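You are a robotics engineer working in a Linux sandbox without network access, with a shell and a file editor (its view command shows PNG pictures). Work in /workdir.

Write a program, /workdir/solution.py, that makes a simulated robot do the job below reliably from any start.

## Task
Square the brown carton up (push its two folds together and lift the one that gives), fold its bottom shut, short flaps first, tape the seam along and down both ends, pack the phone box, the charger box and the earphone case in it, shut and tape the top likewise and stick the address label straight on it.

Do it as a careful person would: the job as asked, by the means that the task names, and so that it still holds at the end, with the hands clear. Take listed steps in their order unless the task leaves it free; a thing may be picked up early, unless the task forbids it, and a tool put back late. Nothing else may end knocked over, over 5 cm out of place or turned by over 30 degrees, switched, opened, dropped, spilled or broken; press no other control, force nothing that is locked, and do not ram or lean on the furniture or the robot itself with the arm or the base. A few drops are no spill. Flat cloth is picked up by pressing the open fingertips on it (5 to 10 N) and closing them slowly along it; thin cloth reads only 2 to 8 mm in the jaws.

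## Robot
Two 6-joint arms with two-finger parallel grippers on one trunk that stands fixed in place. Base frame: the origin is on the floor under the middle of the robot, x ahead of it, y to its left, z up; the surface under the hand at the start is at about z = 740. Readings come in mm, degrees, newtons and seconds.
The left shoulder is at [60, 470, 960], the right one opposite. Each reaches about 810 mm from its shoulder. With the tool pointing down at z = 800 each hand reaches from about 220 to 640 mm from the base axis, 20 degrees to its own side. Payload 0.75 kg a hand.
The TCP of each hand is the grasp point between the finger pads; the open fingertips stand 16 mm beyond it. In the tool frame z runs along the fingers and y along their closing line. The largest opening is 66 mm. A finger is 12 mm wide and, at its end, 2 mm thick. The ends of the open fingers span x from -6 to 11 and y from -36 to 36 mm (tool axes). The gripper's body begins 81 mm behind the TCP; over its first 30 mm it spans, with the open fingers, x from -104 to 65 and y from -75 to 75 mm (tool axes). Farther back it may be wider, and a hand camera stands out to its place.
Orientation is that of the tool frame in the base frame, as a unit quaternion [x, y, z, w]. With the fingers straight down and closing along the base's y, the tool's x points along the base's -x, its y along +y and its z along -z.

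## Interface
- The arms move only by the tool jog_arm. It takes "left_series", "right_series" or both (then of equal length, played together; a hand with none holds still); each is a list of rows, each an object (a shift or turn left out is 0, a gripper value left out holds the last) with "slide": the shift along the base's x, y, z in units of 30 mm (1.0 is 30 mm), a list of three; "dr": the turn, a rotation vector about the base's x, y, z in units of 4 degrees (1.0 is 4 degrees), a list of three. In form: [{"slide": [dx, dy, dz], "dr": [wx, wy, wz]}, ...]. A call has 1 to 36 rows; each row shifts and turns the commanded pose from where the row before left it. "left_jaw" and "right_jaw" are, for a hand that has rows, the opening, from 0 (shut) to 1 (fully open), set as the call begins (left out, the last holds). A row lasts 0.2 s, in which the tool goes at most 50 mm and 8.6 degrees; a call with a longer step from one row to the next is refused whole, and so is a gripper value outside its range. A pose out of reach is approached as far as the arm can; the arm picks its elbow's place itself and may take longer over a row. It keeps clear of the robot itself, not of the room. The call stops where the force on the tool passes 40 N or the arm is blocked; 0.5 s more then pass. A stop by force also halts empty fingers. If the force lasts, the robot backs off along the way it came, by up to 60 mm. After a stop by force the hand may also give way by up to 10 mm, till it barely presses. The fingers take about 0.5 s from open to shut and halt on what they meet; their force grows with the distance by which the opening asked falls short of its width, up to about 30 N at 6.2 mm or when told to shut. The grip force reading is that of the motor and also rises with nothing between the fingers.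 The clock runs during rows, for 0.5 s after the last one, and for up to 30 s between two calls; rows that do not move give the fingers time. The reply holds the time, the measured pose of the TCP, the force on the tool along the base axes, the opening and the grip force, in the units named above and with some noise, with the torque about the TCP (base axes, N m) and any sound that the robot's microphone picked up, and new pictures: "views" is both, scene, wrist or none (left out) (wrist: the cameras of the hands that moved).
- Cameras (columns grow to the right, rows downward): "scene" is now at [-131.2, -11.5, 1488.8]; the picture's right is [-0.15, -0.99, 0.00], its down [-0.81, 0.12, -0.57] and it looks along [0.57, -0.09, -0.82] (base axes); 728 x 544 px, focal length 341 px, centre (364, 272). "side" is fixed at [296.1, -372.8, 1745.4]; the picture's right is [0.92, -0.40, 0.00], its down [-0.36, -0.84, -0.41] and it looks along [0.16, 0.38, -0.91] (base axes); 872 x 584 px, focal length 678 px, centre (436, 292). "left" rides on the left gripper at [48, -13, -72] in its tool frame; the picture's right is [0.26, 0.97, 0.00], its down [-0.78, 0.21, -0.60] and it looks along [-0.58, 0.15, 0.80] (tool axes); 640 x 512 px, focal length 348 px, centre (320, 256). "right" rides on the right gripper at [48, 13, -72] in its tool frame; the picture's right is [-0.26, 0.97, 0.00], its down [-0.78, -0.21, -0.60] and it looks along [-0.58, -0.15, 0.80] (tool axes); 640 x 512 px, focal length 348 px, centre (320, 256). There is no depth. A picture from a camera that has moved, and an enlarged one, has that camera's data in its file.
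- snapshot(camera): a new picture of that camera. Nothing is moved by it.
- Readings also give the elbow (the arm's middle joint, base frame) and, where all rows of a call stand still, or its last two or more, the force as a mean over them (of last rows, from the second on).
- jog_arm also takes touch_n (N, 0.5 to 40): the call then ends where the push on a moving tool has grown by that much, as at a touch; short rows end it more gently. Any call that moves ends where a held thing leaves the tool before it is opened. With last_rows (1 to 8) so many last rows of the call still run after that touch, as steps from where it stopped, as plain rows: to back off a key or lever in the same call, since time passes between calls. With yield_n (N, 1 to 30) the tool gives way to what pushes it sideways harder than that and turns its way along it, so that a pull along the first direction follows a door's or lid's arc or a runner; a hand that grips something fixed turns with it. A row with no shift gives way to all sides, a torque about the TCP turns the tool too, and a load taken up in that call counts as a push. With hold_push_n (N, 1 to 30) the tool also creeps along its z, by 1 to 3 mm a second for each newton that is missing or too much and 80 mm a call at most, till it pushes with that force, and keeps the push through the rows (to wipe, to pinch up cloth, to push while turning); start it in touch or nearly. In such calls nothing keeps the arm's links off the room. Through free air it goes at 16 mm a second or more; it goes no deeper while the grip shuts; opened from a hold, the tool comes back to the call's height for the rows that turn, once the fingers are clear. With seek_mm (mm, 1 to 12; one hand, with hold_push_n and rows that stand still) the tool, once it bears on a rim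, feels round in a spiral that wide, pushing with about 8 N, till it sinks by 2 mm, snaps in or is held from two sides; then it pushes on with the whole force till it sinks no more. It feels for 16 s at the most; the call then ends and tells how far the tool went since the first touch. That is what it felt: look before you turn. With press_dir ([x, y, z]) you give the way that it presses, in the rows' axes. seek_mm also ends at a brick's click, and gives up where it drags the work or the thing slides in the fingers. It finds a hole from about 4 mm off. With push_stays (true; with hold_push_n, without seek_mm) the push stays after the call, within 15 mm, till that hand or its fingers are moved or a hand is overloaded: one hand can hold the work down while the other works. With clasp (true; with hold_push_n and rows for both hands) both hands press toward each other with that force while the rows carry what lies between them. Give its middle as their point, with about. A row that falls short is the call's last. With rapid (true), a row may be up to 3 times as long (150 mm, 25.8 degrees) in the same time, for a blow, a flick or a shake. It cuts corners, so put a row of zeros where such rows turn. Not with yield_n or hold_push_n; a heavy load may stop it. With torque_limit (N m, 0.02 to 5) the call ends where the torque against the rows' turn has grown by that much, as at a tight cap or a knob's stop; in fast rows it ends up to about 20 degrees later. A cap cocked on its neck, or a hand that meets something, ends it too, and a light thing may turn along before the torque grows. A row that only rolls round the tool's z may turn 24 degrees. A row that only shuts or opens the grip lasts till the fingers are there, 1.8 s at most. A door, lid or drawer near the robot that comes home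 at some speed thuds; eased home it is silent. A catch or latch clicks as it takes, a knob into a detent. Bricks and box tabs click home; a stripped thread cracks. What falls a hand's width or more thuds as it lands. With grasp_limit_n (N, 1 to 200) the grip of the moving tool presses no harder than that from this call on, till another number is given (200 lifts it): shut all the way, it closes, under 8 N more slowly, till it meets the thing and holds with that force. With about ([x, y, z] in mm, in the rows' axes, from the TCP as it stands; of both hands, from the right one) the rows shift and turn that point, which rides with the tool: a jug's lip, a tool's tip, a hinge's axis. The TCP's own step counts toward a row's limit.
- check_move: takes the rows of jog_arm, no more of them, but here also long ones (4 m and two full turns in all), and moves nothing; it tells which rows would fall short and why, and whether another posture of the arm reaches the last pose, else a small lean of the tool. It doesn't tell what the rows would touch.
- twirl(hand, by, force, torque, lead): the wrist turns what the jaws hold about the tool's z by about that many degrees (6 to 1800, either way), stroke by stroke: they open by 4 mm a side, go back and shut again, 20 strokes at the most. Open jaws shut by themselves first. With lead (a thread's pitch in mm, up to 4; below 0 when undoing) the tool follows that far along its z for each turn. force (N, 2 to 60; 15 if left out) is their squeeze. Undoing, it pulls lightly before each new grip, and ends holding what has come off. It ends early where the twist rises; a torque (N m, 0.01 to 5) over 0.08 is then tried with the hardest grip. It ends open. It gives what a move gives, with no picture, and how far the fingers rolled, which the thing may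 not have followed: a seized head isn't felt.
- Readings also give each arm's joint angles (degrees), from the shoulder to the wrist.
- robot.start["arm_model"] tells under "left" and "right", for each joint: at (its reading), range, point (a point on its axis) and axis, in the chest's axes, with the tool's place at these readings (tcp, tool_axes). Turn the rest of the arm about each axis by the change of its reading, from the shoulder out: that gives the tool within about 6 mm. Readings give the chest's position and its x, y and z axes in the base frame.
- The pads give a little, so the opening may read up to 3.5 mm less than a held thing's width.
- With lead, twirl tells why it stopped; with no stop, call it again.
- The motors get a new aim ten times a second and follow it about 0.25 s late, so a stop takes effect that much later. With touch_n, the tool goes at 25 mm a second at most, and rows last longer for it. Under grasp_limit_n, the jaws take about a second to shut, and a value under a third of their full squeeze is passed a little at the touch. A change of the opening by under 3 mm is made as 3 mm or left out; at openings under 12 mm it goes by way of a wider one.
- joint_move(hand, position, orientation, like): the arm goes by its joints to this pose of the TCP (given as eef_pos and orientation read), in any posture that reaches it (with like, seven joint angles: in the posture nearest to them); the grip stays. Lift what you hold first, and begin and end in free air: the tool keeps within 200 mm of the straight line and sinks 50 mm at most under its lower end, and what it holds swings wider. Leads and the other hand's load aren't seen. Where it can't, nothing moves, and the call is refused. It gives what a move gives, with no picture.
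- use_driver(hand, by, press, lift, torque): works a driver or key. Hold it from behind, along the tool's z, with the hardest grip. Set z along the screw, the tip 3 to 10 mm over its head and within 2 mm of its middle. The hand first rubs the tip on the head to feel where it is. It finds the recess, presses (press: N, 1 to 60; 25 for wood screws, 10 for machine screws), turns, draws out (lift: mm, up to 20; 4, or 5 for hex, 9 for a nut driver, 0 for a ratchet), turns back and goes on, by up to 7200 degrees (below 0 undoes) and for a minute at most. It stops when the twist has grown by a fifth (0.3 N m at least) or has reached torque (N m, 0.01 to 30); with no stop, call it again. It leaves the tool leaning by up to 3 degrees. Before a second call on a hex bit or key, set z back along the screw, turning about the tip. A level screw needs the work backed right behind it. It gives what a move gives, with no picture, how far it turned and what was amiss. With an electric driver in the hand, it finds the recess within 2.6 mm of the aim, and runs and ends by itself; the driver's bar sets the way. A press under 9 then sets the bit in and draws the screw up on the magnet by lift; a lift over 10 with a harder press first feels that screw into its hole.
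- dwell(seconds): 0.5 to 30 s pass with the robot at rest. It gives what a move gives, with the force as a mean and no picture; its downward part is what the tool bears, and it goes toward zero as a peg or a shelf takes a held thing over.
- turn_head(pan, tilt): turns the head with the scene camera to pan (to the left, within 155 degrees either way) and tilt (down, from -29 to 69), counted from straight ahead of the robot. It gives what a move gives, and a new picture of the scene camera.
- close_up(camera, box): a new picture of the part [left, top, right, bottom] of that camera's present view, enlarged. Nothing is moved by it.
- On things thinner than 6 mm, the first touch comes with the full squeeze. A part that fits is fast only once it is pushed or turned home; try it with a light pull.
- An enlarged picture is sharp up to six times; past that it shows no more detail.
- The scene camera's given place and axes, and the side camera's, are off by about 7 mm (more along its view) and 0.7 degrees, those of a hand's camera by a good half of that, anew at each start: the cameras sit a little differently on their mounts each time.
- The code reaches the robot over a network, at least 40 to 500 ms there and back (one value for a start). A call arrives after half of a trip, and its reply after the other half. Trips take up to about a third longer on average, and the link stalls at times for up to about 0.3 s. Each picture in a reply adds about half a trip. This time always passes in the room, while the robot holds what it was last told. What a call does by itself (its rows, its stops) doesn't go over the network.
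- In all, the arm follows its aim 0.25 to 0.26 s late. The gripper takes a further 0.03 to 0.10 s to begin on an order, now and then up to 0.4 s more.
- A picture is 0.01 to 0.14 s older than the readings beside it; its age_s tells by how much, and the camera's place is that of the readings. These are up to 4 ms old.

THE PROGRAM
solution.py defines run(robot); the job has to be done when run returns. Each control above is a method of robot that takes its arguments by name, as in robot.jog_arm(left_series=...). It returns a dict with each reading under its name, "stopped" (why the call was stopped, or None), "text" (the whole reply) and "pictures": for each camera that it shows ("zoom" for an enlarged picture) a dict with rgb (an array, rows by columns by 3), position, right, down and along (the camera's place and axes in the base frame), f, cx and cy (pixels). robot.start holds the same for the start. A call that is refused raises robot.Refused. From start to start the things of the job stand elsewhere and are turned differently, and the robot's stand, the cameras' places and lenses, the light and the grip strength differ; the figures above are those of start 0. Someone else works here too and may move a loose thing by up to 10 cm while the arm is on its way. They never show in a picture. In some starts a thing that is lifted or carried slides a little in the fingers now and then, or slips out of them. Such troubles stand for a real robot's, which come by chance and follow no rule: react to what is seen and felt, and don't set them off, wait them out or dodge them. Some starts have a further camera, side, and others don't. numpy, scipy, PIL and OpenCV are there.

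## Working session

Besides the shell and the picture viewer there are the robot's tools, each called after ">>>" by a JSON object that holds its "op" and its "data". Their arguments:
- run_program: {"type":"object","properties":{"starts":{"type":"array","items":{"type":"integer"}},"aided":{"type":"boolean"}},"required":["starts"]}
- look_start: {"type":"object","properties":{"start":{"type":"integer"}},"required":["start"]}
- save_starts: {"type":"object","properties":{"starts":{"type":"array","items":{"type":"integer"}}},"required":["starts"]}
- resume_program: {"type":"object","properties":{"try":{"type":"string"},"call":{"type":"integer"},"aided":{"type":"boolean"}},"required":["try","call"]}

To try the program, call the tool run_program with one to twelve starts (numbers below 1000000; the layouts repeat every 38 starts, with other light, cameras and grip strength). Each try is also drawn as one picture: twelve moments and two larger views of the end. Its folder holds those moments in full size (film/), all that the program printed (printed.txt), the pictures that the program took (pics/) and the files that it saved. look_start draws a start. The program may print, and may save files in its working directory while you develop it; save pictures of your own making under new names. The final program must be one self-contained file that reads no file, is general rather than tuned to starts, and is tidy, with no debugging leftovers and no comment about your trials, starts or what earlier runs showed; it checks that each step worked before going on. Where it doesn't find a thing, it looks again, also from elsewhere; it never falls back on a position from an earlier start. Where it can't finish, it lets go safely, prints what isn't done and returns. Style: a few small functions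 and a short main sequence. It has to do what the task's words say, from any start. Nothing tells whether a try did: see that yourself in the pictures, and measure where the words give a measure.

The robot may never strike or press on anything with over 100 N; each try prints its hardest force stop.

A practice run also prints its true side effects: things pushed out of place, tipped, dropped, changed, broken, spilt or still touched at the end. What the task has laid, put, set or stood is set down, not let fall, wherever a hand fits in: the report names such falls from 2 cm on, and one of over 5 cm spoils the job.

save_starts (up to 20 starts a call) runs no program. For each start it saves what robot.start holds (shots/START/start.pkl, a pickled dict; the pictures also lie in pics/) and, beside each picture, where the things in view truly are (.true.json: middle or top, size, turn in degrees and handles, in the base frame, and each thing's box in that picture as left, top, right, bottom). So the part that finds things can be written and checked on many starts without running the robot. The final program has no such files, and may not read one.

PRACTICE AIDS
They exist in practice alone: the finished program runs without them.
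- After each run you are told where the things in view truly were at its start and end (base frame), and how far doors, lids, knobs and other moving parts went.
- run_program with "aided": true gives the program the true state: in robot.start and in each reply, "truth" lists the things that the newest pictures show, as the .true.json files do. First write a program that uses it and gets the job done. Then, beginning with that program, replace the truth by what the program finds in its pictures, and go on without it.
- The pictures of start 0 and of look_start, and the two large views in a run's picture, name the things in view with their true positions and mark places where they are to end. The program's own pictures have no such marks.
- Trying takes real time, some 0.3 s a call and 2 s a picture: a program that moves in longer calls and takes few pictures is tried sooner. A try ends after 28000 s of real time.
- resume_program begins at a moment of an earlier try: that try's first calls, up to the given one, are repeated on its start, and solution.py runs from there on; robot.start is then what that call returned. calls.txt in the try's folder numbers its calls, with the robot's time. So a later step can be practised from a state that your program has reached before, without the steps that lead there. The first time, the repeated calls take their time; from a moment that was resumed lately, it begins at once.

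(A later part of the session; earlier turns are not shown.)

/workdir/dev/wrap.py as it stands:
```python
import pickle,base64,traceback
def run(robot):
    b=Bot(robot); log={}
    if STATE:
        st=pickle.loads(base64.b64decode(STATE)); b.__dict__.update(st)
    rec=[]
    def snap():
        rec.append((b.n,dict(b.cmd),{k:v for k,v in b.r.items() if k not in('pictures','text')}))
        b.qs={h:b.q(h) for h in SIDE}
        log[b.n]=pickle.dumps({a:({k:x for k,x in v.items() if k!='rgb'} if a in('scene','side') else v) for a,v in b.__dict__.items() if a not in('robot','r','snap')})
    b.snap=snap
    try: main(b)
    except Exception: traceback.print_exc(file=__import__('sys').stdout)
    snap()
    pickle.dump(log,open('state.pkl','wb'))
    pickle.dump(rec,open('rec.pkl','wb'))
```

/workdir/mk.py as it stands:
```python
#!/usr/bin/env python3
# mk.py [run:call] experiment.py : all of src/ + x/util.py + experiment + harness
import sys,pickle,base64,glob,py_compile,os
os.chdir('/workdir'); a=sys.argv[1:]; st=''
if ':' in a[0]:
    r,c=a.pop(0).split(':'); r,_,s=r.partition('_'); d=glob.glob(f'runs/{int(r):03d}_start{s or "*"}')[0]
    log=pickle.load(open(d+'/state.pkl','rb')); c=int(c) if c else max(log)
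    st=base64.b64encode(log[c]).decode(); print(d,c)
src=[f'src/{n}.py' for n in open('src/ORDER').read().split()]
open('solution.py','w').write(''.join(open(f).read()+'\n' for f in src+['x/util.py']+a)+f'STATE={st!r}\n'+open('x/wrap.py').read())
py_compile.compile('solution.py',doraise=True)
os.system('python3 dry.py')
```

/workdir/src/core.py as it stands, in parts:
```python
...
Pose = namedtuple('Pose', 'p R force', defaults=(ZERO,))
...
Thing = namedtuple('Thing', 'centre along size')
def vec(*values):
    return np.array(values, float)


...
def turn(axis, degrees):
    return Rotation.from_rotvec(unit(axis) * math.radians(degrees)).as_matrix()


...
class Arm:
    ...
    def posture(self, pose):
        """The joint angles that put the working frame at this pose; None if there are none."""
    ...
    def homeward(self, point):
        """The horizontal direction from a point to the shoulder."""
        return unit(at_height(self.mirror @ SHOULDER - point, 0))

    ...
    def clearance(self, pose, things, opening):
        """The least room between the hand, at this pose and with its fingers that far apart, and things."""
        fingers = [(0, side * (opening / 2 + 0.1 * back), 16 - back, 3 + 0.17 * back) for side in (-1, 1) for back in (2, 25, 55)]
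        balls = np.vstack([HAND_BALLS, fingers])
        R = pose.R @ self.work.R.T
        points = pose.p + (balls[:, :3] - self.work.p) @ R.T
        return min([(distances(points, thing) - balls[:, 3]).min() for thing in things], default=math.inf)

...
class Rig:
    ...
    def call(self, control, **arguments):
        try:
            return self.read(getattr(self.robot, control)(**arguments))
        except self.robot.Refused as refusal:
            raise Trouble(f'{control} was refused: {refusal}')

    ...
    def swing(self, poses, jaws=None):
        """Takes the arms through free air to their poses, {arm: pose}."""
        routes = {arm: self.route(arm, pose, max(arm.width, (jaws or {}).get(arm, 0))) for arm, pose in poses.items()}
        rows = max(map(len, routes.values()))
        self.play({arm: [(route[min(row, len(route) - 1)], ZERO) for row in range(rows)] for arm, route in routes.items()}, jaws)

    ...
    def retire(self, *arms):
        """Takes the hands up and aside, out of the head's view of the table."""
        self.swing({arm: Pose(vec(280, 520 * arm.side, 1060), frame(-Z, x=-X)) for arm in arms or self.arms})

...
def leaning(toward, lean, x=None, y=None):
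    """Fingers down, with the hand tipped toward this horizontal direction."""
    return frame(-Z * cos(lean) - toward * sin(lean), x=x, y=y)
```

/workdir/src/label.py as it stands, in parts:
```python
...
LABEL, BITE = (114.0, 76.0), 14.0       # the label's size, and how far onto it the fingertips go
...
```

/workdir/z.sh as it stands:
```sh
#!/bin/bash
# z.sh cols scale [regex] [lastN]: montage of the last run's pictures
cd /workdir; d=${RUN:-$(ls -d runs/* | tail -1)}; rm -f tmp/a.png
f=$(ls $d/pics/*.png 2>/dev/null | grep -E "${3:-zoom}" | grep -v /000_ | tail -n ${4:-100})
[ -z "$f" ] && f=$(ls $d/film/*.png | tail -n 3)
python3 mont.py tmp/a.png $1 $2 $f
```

View /workdir/tmp/a.png

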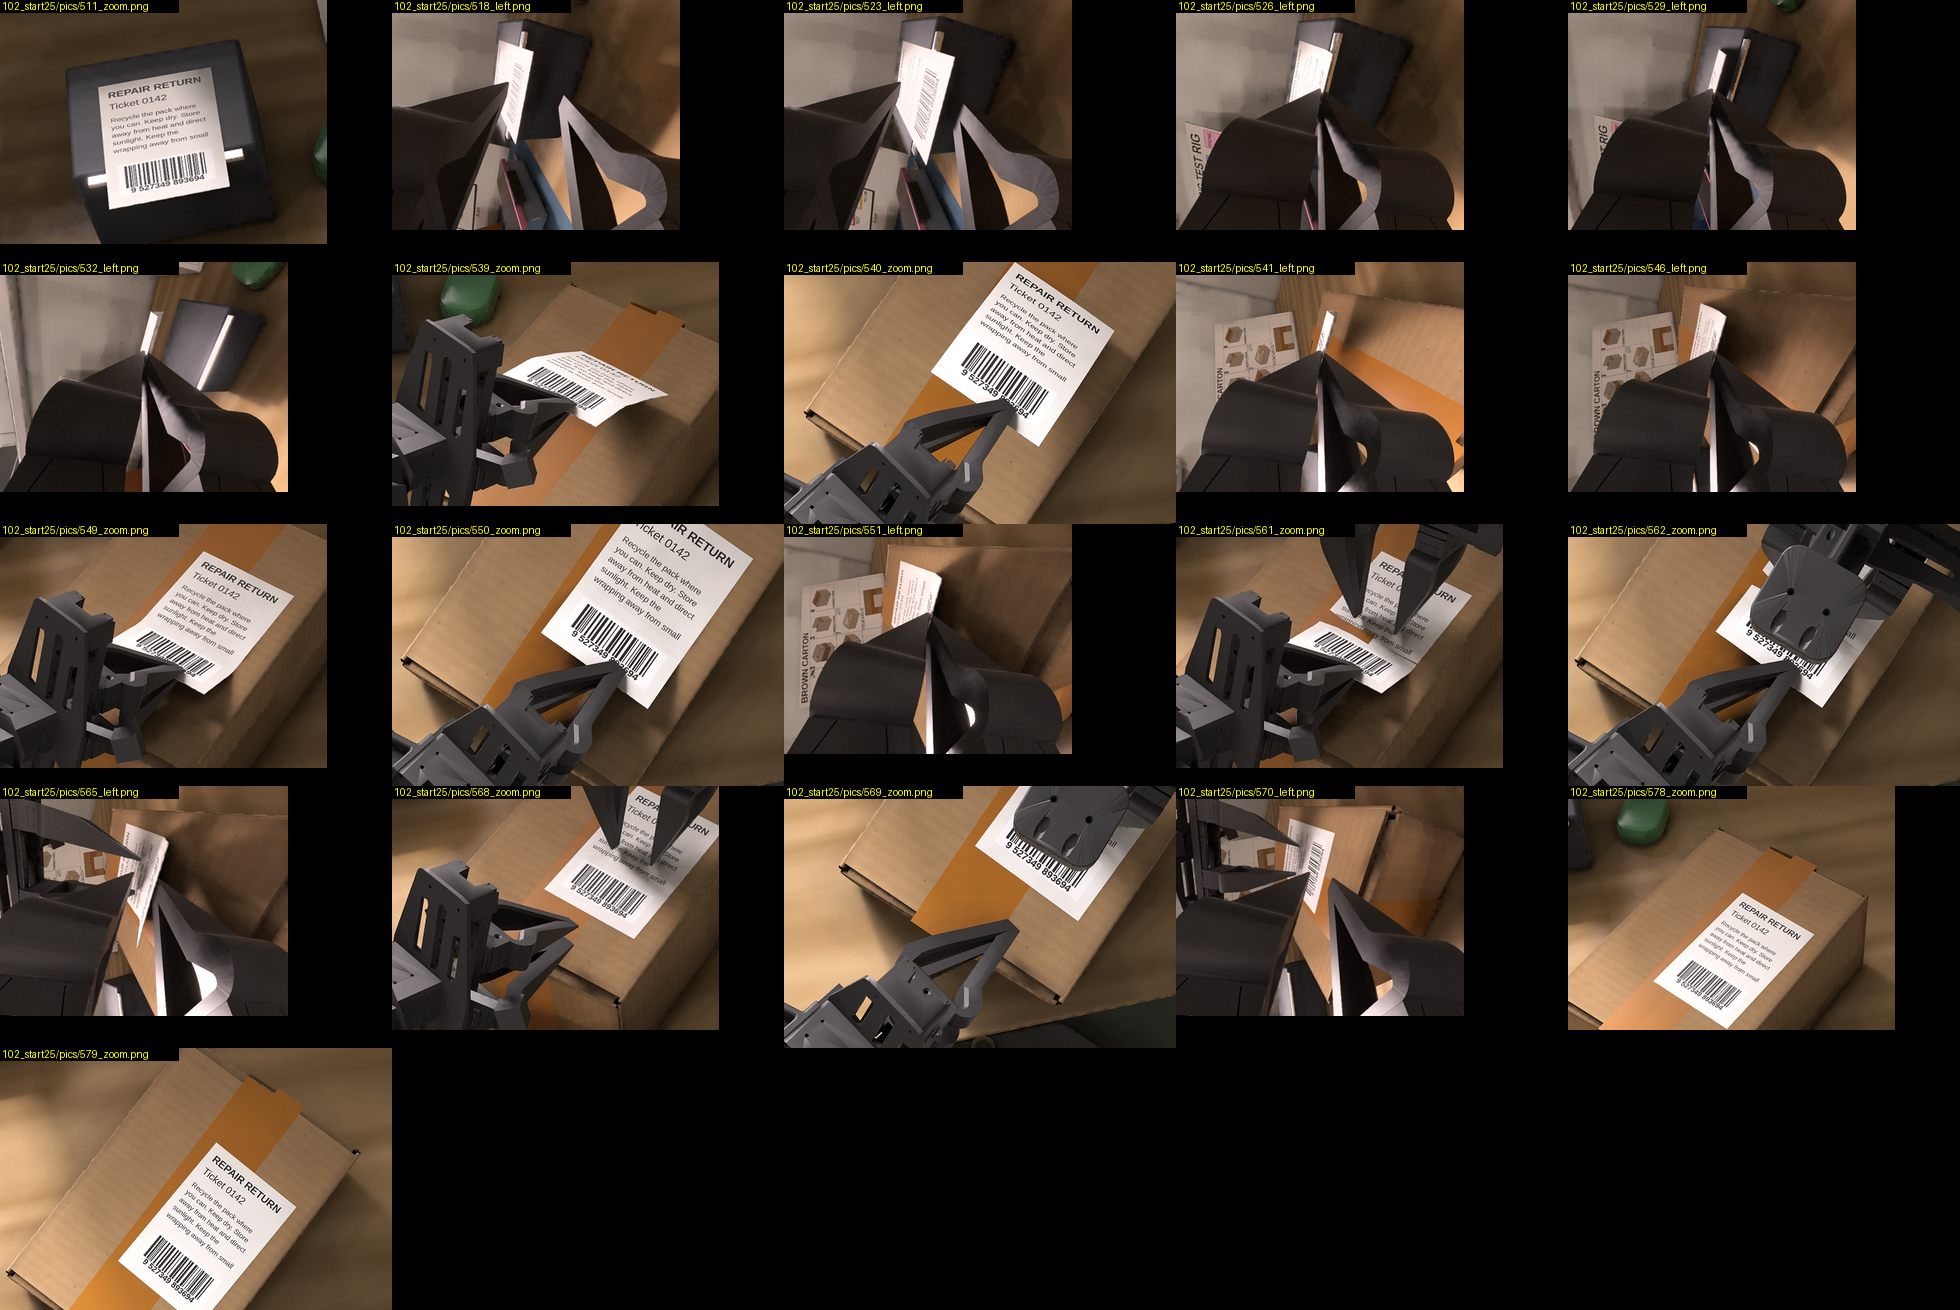

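```bash
cd /workdir; ls dev x tmp; ls runs | tr '\n' ' ' | tail -c 1500; du -sh runs shots
```

```text
dev:
c.py
e1.py
e10.py
e11.py
e12.py
e13.py
e14.py
e15.py
e16.py
e17.py
e18.py
e19.py
e2.py
e20.py
e21.py
e22.py
e3.py
e4.py
e5.py
e6.py
e7.py
e8.py
e9.py
g.py
lib.py
s.py
wrap.py

tmp:
a.png
all.py
b.png
fit.py
fit2.py
fl.py
k.py
lab.py
lay0.png
lay1.png
park.py
pl.py
rec.pkl
s.py
state.pkl

x:
a1.py
a2.py
f1.py
f2.py
g1.py
g2.py
g3.py
g4.py
k1.py
l0.py
l1.py
load.py
m1.py
p1.py
p2.py
p3.py
p4.py
s1.py
s2.py
s3.py
s4.py
sense.py
t1.py
t2.py
t3.py
util.py
v1.py
v2.py
wrap.py
002_start1 004_start25 005_start25 006_start25 007_start25 008_start25 009_start25 010_start25 011_start25 012_start25 013_start25 014_start25 015_start25 016_start25 017_start25 018_start25 019_start25 020_start25 021_start25 022_start25 023_start25 024_start25 025_start25 026_start25 027_start25 028_start25 029_start25 030_start25 031_start25 032_start25 033_start25 034_start25 035_start25 036_start25 037_start25 038_start25 039_start25 040_start25 041_start25 042_start25 043_start25 044_start25 045_start25 046_start25 047_start25 048_start25 049_start25 049_start3 050_start25 051_start25 052_start25 053_start25 054_start25 055_start25 056_start25 057_start25 058_start25 059_start25 060_start25 061_start25 062_start25 063_start25 064_start25 065_start15 065_start19 066_start19 066_start4 067_start4 068_start4 069_start4 070_start4 071_start4 072_start4 073_start12 073_start9 074_start0 074_start19 074_start25 075_start25 076_start25 077_start25 078_start25 079_start25 080_start25 081_start25 082_start25 083_start25 084_start25 085_start25 086_start25 087_start25 088_start25 089_start25 090_start25 091_start25 092_start25 093_start25 094_start25 095_start25 096_start25 097_start25 098_start25 099_start25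 100_start25 101_start25 102_start25 643M	runs
252M	shots
```

```bash
cd /workdir
cat camerr.py; python3 camerr.py 2>&1 | tail -30; python3 -c "
import json
d=json.load(open('shots/25/pics/000_left.true.json')); print(d.keys()); [print(t) for t in d['things'][:4]]; print(json.load(open('shots/25/pics/000_left.json')))"; cat mont.py ortho.py
```

```text
exec(open('/workdir/dev/lib.py').read())
import itertools,pickle
from scipy.optimize import least_squares
def loadcam(f):
    p=json.load(open(f)); return {k:(A(v) if isinstance(v,list) else v) for k,v in p.items()}
def fit(p,things,W,H):
    obs=[]
    for t in things:
        if 'box' in t and 'size' in t and 'centre' in t and t['tilt']==0 and t['name'] in('phone box','charger box','earphone case','address label','label feeder','blue tape gun','brown carton'):
            C=np.array([A(t['centre'])+rot(Z,t['yaw'])@(A(t['size'])*A(s)/2) for s in itertools.product((-1,1),repeat=3)])
            obs.append((C,A(t['box'])))
    def res(x):
        R=Rot.from_rotvec(np.radians(x[3:])).as_matrix()
        q=dict(p,position=p['position']+x[:3],right=R@p['right'],down=R@p['down'],along=R@p['along'])
        r=[]
        for C,b in obs:
            u=proj(q,C); e=np.r_[u.min(0),u.max(0)]-b
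            ok=(b>0.5)&(b<A(W,H,W,H)-1.5); r+=list(e[ok])
        return np.r_[r,x[:3]/30]
    s=least_squares(res,np.zeros(6),loss='soft_l1')
    return s.x,len(s.fun)-3,np.abs(s.fun).mean(),np.abs(res(np.zeros(6))).mean()
if __name__=='__main__':
  for s in range(12):
    for c,W,H in(('left',640,512),('right',640,512),('scene',728,544)):
        p=loadcam(f'shots/{s}/pics/000_{c}.json'); T=json.load(open(f'shots/{s}/pics/000_{c}.true.json'))['things']
        x,n,e,e0=fit(p,T,W,H)
        if n>=10: print(s,c,x,n,round(e,2),round(e0,1))
0 scene [-38.5  24.   -3.3  -2.   -2.7  -0.7] 20 1.35 2.6
1 left [-11.8 126.5  -6.3 -19.   -0.9  -2.1] 22 10.74 18.5
1 right [-34.9 145.7  70.2 -25.1  -7.2   3.2] 13 11.98 28.0
1 scene [-55.6  27.4  -3.1  -2.1  -2.9  -0.1] 20 2.15 2.7
2 left [ 28.3 129.4 -15.  -18.4   4.6  -3.4] 19 4.52 10.3
2 scene [ -6.  -15.4  20.1   0.3   0.2   0.5] 16 0.74 1.7
3 left [ -8.  199.4 -75.5 -39.5   0.7  -5.4] 19 18.07 39.8
3 scene [ 4.2  1.2 -1.9 -1.2 -0.8  1.2] 16 1.29 2.9
4 left [ 60.7 149.6 -12.3 -28.   10.7   1. ] 22 15.36 25.3
4 right [208.  128.7 233.3 -19.9  26.4   0.8] 11 17.64 23.2
4 scene [11.9 -7.2 12.1 -0.2  1.3 -0.1] 20 0.39 2.4
5 left [ 15.2 123.7  13.5 -16.3   2.6  -5.7] 23 11.38 15.2
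5 right [ 5.2 39.9 34.5 -7.7 -0.   3.4] 13 16.55 20.8
5 scene [21.6 11.7 15.5 -0.6  0.9 -0.2] 20 1.32 2.8
6 left [ -0.6 -10.7   6.6  -0.    1.2   1.8] 18 2.53 7.2
6 right [-81.9 -50.4  75.8  -5.  -11.   15.3] 11 24.33 34.1
6 scene [-0.3 -3.4 17.5 -0.4  1.7  0.5] 20 0.71 3.6
7 left [ 77.8 265.9 -57.9 -37.1   9.6  -7.8] 18 13.28 25.9
7 scene [ -0.3 -10.7  11.7   0.2   1.4   0.5] 16 0.56 3.0
8 left [ 17.4 107.5  19.2 -15.1   4.6  -7. ] 24 12.49 17.6
8 right [-798.3   19.5    0.2  -13.8  -40.1  -14.3] 11 23.63 34.2
8 scene [ 3.7 -0.2 22.7 -0.8  0.4  1.4] 20 0.85 2.0
9 left [ 19.4 101.6  12.1 -18.7   2.8  -3.5] 20 9.45 19.3
9 right [-13.8 157.1  27.7 -23.2  -3.3  -4.9] 12 6.44 15.4
9 scene [ 0.9  1.5  6.7 -0.4  0.3 -0.1] 16 0.79 1.1
10 left [119.  218.8  72.7 -27.6  20.9  -6.8] 23 13.53 20.1
10 right [ 43.4 -45.8 108.    1.    8.9   4.9] 14 21.28 40.8
10 scene [ 4.   1.2 10.8 -0.1 -0.1  0.6] 20 1.13 2.8
11 left [ -4.9  74.3  12.1 -15.5   2.    1.1] 24 17.89 26.6
11 scene [-9.7 -4.6  5.9 -0.5  0.2  0.4] 20 0.93 2.0
dict_keys(['time_s', 'things'])
{'name': 'brown carton', 'centre': [430.0, -145.0, 742.0], 'size': [220.0, 96.0, 4.0], 'yaw': -90.0, 'tilt': 0, 'foot_top_z': [740.0, 743.0], 'box': [105, 82, 123, 180]}
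{'name': 'phone box', 'centre': [320.0, 80.0, 757.0], 'size': [140.0, 58.0, 34.0], 'yaw': -88.0, 'tilt': 0, 'foot_top_z': [740.0, 774.0], 'box': [147, 0, 346, 102]}
{'name': 'brown carton inside', 'top': [388.0, -145.0, 818.0], 'size': [208.0, 138.0], 'yaw': -90.0}
{'name': 'charger box', 'centre': [396.0, 152.0, 757.0], 'size': [50.0, 75.0, 34.0], 'yaw': 4.0, 'tilt': 0, 'foot_top_z': [740.0, 774.0], 'box': [274, 114, 363, 188]}
{'position': [281.6, 112.8, 1080.6], 'right': [-0.251, 0.9679, 0.0153], 'down': [0.7819, 0.1934, 0.5927], 'along': [0.5707, 0.1607, -0.8052], 'f': 348.3, 'cx': 320.0, 'cy': 256.0, 'age_s': 0.032}
import sys
from PIL import Image, ImageDraw
def mont(files,out,cols=3,scale=1.0,crop=None,labels=None):
    ims=[Image.open(f).convert('RGB') for f in files]
    if crop: ims=[i.crop(crop) for i in ims]
    w=int(max(i.width for i in ims)*scale);h=int(max(i.height for i in ims)*scale)
    rows=(len(ims)+cols-1)//cols
    M=Image.new('RGB',(w*cols,h*rows))
    for k,i in enumerate(ims):
        i=i.resize((int(i.width*scale),int(i.height*scale)),Image.LANCZOS)
        d=ImageDraw.Draw(i); t=labels[k] if labels else '/'.join(files[k].split('/')[-3:])
        d.rectangle([0,0,6*len(t)+4,12],fill=(0,0,0)); d.text((2,0),t,fill=(255,255,0))
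        M.paste(i,((k%cols)*w,(k//cols)*h))
    M.save(out)
if __name__=='__main__':
    out=sys.argv[1];cols=int(sys.argv[2]);scale=float(sys.argv[3])
    mont(sys.argv[4:],out,cols,scale)
exec(open('/workdir/dev/lib.py').read())
import pickle
from PIL import Image
def ortho(p,z=740,x0=150,x1=850,y0=-750,y1=350,s=2.):
    xs=np.arange(x1,x0,-s); ys=np.arange(y1,y0,-s); P=np.stack(np.broadcast_arrays(xs[:,None],ys[None],z),-1)
    uv=proj(p,P).astype(np.float32); return cv2.remap(p['rgb'],uv[...,0],uv[...,1],cv2.INTER_LINEAR)
if __name__=='__main__':
    import sys
    ims=[]
    for s in map(int,sys.argv[1:]):
        d=pickle.load(open(f'shots/{s}/start.pkl','rb')); im=ortho(d['pictures'].get('side') or d['pictures']['scene'],s=2.5)
        im=np.clip(255*(im/255.)**0.7,0,255).astype(np.uint8)
        for x in range(200,850,100): cv2.line(im,(0,int((850-x)/2.5)),(999,int((850-x)/2.5)),(0,255,255) if x==400 else (0,120,120),1)
        for y in range(-700,350,100): cv2.line(im,(int((350-y)/2.5),0),(int((350-y)/2.5),999),(0,255,255) if y==0 else (0,120,120),1)
        cv2.putText(im,str(s),(4,18),0,0.6,(255,255,0),2); ims.append(im)
    Image.fromarray(np.vstack([np.hstack(ims[i:i+4]) for i in range(0,len(ims),4)])).save('tmp/a.png')
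```

```bash
cd /workdir; python3 -c "
import cv2,scipy,numpy,sys; print(cv2.__version__,scipy.__version__,numpy.__version__,sys.version, hasattr(cv2,'SIFT_create'))"
cat > x/c1.py <<'E'
END='top'
def main(b):
    rng=np.random.default_rng(1); log=[]
    def keep(tag,p,arm=None):
        log.append(dict(p,tag=tag,rgb=cv2.imencode('.png',p['rgb'])[1],q=arm and arm.joints,way=arm and arm.way.copy(),goal=arm and arm.goal,r=b.r,n=b.n))
    b.retire(); p=b.call('turn_head',pan=-15,tilt=55)['pictures']['scene']; keep('head',p)
    for u in (130,340):
        for v in (70,230):
            keep('zoom',b.call('close_up',camera='scene',box=[u,v,u+260,v+194])['pictures']['zoom'])
    for arm in b.arms:
        n=0
        while n<22:
            P=vec(rng.uniform(300,500),rng.uniform(-130,200) if arm.side>0 else rng.uniform(-450,-60),rng.uniform(900,1000))
            h=turn(Z,rng.uniform(-70,70))@arm.homeward(P)
            R=leaning(h,rng.uniform(5,55),x=h); R=R@turn(Z,rng.uniform(-100,100))
            q=arm.posture(Pose(P,R)); look=R@vec(-.58,.15*arm.side,.8)
            if q is None or q[2]<50 or q[4]<18 or abs(q[[3,5]]).max()>140 or look[2]>-0.35: continue
            b.obstacles=[Thing(vec(400,0,740),X,(900,1500,100))]
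            if arm.clearance(Pose(P,R),b.obstacles,66)<25: continue
            b.swing({arm:Pose(P,R)}); n+=1
            keep(arm.name,b.call('snapshot',camera=arm.name)['pictures'][arm.name],arm)
        b.retire(arm)
    if 'DRY' not in globals(): pickle.dump((log,b.T),open('cal.pkl','wb'))
E
./mk.py x/c1.py
```

```text
4.12.0 1.16.1 2.3.5 3.13.15 (main, Aug  5 2026, 12:25:43) [GCC 15.3.0] True
dry left: [ -13.  -25.   56.  -33.   37. -139.] .. [ 67.  37. 125.  46.  94. 135.] right: [ -13.  -26.   63.  -61.   36. -131.] .. [ 52.  33. 149.  60.  94. 110.]
```

>>> {"op": "run_program", "data": {"starts": [25,19,4], "aided": true}}

```text
start 25: the program ran to its end; ended at 207 s after 96 calls; force stops 0; side effects: none; picture: runs/103_start25/film.png
truly, at the start (base frame, mm): brown carton middle [430.0, -145.0, 742.0], turned -90.0 degrees; phone box middle [320.0, 80.0, 757.0], turned -88.0 degrees; brown carton inside top [388.0, -145.0, 818.0], turned -90.0 degrees; charger box middle [396.0, 152.0, 757.0], turned 4.0 degrees; earphone case middle [604.0, -40.0, 752.0], turned -114.0 degrees; address label middle [585.0, 80.0, 815.0], turned -90.0 degrees; brown carton back wall middle [430.0, -295.0, 751.0], turned to 178.0 degrees (shut 90.0, open 0.0); brown carton back top flap middle [516.0, -295.0, 751.0], turned to 0.0 degrees (shut 90.0, open 0.0); brown carton back bottom flap middle [344.0, -295.0, 751.0], turned to 0.0 degrees (shut 90.0, open 0.0); brown carton front top flap middle [516.0, -145.0, 742.0], turned to 0.0 degrees (shut 90.0, open 0.0); brown carton left wall middle [430.0, -110.0, 748.0], turned to 2.0 degrees (shut 90.0, open 0.0); brown carton left top flap middle [512.0, -110.0, 748.0], turned to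 0.0 degrees (shut 90.0, open 0.0); brown carton front bottom flap middle [344.0, -145.0, 742.0], turned to 0.0 degrees (shut 90.0, open 0.0); brown carton left bottom flap middle [348.0, -110.0, 748.0], turned to 0.0 degrees (shut 90.0, open 0.0); blue tape gun middle [464.0, -543.0, 769.0], turned 5.0 degrees; yellow test lead middle [325.0, 336.0, 743.0]
truly, at the end (base frame, mm): phone box middle [320.0, 80.0, 757.0], turned -88.0 degrees; brown carton inside top [388.0, -145.0, 818.0], turned -90.0 degrees; charger box middle [396.0, 152.0, 757.0], turned 4.0 degrees; earphone case middle [604.0, -40.0, 752.0], turned -114.0 degrees; address label middle [585.0, 80.0, 815.0], turned -90.0 degrees; yellow banana plug middle [303.0, 483.0, 746.0], turned 0.0 degrees; yellow banana plug middle [347.0, 483.0, 746.0], turned 0.0 degrees; white usb plug middle [408.0, 481.0, 744.0], turned 0.0 degrees; blue tape gun middle [464.0, -543.0, 769.0], turned 5.0 degrees; white usb plug middle [452.0, 481.0, 744.0], turned 0.0 degrees; yellow test lead middle [325.0, 336.0, 743.0]; brown carton right bottom flap middle [348.0, -330.0, 744.0], turned to -0.0 degrees (shut 90.0, open 0.0); brown carton back bottom flap middle [344.0, -295.0, 751.0], turned to 0.0 degrees (shut 90.0, open 0.0); white test lead middle [430.0, 339.0, 742.0]; brown carton right wall middle [430.0, -330.0, 744.0], turned to 2.0 degrees (shut 90.0, open 0.0); brown carton back wall middle [430.0, -295.0, 751.0], turned to 178.0 degrees (shut 90.0, open 0.0)
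truly, parts that move: brown carton back wall turns from 90 (shut) to 0 (open) degrees: 178 at the start, 178 to 178 on the way, 178 at the end; brown carton back top flap turns from 90 (shut) to 0 (open) degrees: 0 at the start, 0 to 0 on the way, 0 at the end; brown carton back bottom flap turns from 90 (shut) to 0 (open) degrees: 0 at the start, 0 to 0 on the way, 0 at the end; brown carton front top flap turns from 90 (shut) to 0 (open) degrees: 0 at the start, 0 to 0 on the way, 0 at the end; brown carton left wall turns from 90 (shut) to 0 (open) degrees: 2 at the start, 2 to 2 on the way, 2 at the end; brown carton left top flap turns from 90 (shut) to 0 (open) degrees: 0 at the start, 0 to 0 on the way, 0 at the end; brown carton front bottom flap turns from 90 (shut) to 0 (open) degrees: 0 at the start, 0 to 0 on the way, 0 at the end; brown carton left bottom flap turns from 90 (shut) to 0 (open) degrees: 0 at the start, 0 to 0 on the way, 0 at the end

start 19: the program ran to its end; ended at 190 s after 96 calls; force stops 0; side effects: none; picture: runs/103_start19/film.png
truly, at the start (base frame, mm): brown carton middle [470.0, -66.0, 742.0], turned -89.0 degrees; phone box middle [420.0, 130.0, 757.0], turned -88.0 degrees; brown carton inside top [428.0, -67.0, 818.0], turned -89.0 degrees; charger box middle [480.0, 246.0, 757.0], turned 89.0 degrees; earphone case middle [592.0, 250.0, 752.0], turned 88.0 degrees; address label middle [685.0, 130.0, 815.0], turned -90.0 degrees; brown carton left bottom flap middle [387.0, -33.0, 748.0], turned to 0.0 degrees (shut 90.0, open 0.0); brown carton front bottom flap middle [384.0, -68.0, 742.0], turned to 0.0 degrees (shut 90.0, open 0.0); brown carton back bottom flap middle [387.0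, -218.0, 751.0], turned to 0.0 degrees (shut 90.0, open 0.0); brown carton left wall middle [469.0, -31.0, 748.0], turned to 2.0 degrees (shut 90.0, open 0.0); brown carton back wall middle [473.0, -216.0, 751.0], turned to 178.0 degrees (shut 90.0, open 0.0); yellow test lead middle [425.0, 387.0, 743.0]; brown carton left top flap middle [551.0, -29.0, 748.0], turned to 0.0 degrees (shut 90.0, open 0.0); brown carton front top flap middle [556.0, -64.0, 742.0], turned to 0.0 degrees (shut 90.0, open 0.0); brown carton back top flap middle [559.0, -214.0, 751.0], turned to 0.0 degrees (shut 90.0, open 0.0); white test lead middle [530.0, 389.0, 742.0]
truly, at the end (base frame, mm): phone box middle [420.0, 130.0, 757.0], turned -88.0 degrees; brown carton inside top [428.0, -67.0, 818.0], turned -89.0 degrees; charger box middle [480.0, 246.0, 757.0], turned 89.0 degrees; earphone case middle [592.0, 250.0, 752.0], turned 88.0 degrees; address label middle [685.0, 130.0, 815.0], turned -90.0 degrees; yellow banana plug middle [403.0, 534.0, 746.0], turned 0.0 degrees; yellow banana plug middle [447.0, 534.0, 746.0], turned 0.0 degrees; yellow test lead middle [425.0, 387.0, 743.0]; white usb plug middle [508.0, 532.0, 744.0], turned 0.0 degrees; white usb plug middle [552.0, 531.0, 744.0], turned 0.0 degrees; white test lead middle [530.0, 389.0, 742.0]; blue tape gun middle [564.0, -493.0, 769.0], turned 5.0 degrees; brown carton right bottom flap middle [391.0, -253.0, 744.0], turned to -0.0 degrees (shut 90.0, open 0.0)
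truly, parts that move: brown carton left bottom flap turns from 90 (shut) to 0 (open) degrees: 0 at the start, 0 to 0 on the way, 0 at the end; brown carton front bottom flap turns from 90 (shut) to 0 (open) degrees: 0 at the start, 0 to 0 on the way, 0 at the end; brown carton back bottom flap turns from 90 (shut) to 0 (open) degrees: 0 at the start, 0 to 0 on the way, 0 at the end; brown carton left wall turns from 90 (shut) to 0 (open) degrees: 2 at the start, 2 to 2 on the way, 2 at the end; brown carton back wall turns from 90 (shut) to 0 (open) degrees: 178 at the start, 178 to 178 on the way, 178 at the end; brown carton left top flap turns from 90 (shut) to 0 (open) degrees: 0 at the start, 0 to 0 on the way, 0 at the end; brown carton front top flap turns from 90 (shut) to 0 (open) degrees: 0 at the start, 0 to 0 on the way, 0 at the end; brown carton back top flap turns from 90 (shut) to 0 (open) degrees: 0 at the start, 0 to 0 on the way, 0 at the end

start 4: the program ran to its end; ended at 175 s after 96 calls; force stops 0; side effects: none; picture: runs/103_start4/film.png
truly, at the start (base frame, mm): brown carton middle [435.0, -110.0, 742.0], turned -86.0 degrees; phone box middle [349.0, 200.0, 757.0], turned -137.0 degrees; brown carton inside top [393.0, -113.0, 818.0], turned -86.0 degrees; charger box middle [480.0, 216.0, 757.0], turned -115.0 degrees; earphone case middle [480.0, 74.0, 752.0], turned 12.0 degrees; address label middle [616.0, 122.0, 815.0], turned -87.0 degrees; brown carton left bottom flap middle [351.0, -81.0, 748.0], turned to 0.0 degrees (shut 90.0, open 0.0); white test lead middle [430.0, 389.0, 742.0]; brown carton front bottom flap middle [349.0, -116.0, 742.0], turned to 0.0 degrees (shut 90.0, open 0.0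); yellow test lead middle [325.0, 386.0, 743.0]; brown carton left wall middle [433.0, -75.0, 748.0], turned to 2.0 degrees (shut 90.0, open 0.0); brown carton back bottom flap middle [360.0, -266.0, 751.0], turned to 0.0 degrees (shut 90.0, open 0.0); label feeder middle [642.0, 123.0, 777.0], turned -87.0 degrees; brown carton left top flap middle [515.0, -69.0, 748.0], turned to 0.0 degrees (shut 90.0, open 0.0); brown carton back wall middle [446.0, -259.0, 751.0], turned to 178.0 degrees (shut 90.0, open 0.0); brown carton front top flap middle [521.0, -103.0, 742.0], turned to 0.0 degrees (shut 90.0, open 0.0)
truly, at the end (base frame, mm): phone box middle [349.0, 200.0, 757.0], turned -137.0 degrees; brown carton inside top [393.0, -113.0, 818.0], turned -86.0 degrees; charger box middle [480.0, 216.0, 757.0], turned -115.0 degrees; earphone case middle [480.0, 74.0, 752.0], turned 12.0 degrees; address label middle [616.0, 122.0, 815.0], turned -87.0 degrees; yellow banana plug middle [303.0, 533.0, 746.0], turned 0.0 degrees; yellow banana plug middle [347.0, 533.0, 746.0], turned 0.0 degrees; white usb plug middle [408.0, 531.0, 744.0], turned 0.0 degrees; yellow test lead middle [325.0, 386.0, 743.0]; white usb plug middle [452.0, 531.0, 744.0], turned 0.0 degrees; blue tape gun middle [482.0, -461.0, 769.0], turned 10.0 degrees; white test lead middle [430.0, 389.0, 742.0]; brown carton right bottom flap middle [367.0, -300.0, 744.0], turned to -0.0 degrees (shut 90.0, open 0.0); brown carton back bottom flap middle [360.0, -266.0, 751.0], turned to 0.0 degrees (shut 90.0, open 0.0); brown carton right wall middle [449.0, -294.0, 744.0], turned to 2.0 degrees (shut 90.0, open 0.0)
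truly, parts that move: brown carton left bottom flap turns from 90 (shut) to 0 (open) degrees: 0 at the start, 0 to 0 on the way, 0 at the end; brown carton front bottom flap turns from 90 (shut) to 0 (open) degrees: 0 at the start, 0 to 0 on the way, 0 at the end; brown carton left wall turns from 90 (shut) to 0 (open) degrees: 2 at the start, 2 to 2 on the way, 2 at the end; brown carton back bottom flap turns from 90 (shut) to 0 (open) degrees: 0 at the start, 0 to 0 on the way, 0 at the end; brown carton left top flap turns from 90 (shut) to 0 (open) degrees: 0 at the start, 0 to 0 on the way, 0 at the end; brown carton back wall turns from 90 (shut) to 0 (open) degrees: 178 at the start, 178 to 178 on the way, 178 at the end; brown carton front top flap turns from 90 (shut) to 0 (open) degrees: 0 at the start, 0 to 0 on the way, 0 at the end; brown carton right bottom flap turns from 90 (shut) to 0 (open) degrees: -0 at the start, -0 to -0 on the way, -0 at the end
```

```bash
cd /workdir; RUN=runs/103_start25 ./z.sh 7 0.4 'zoom|left|right|scene' 49
```

```text
(no output)
```

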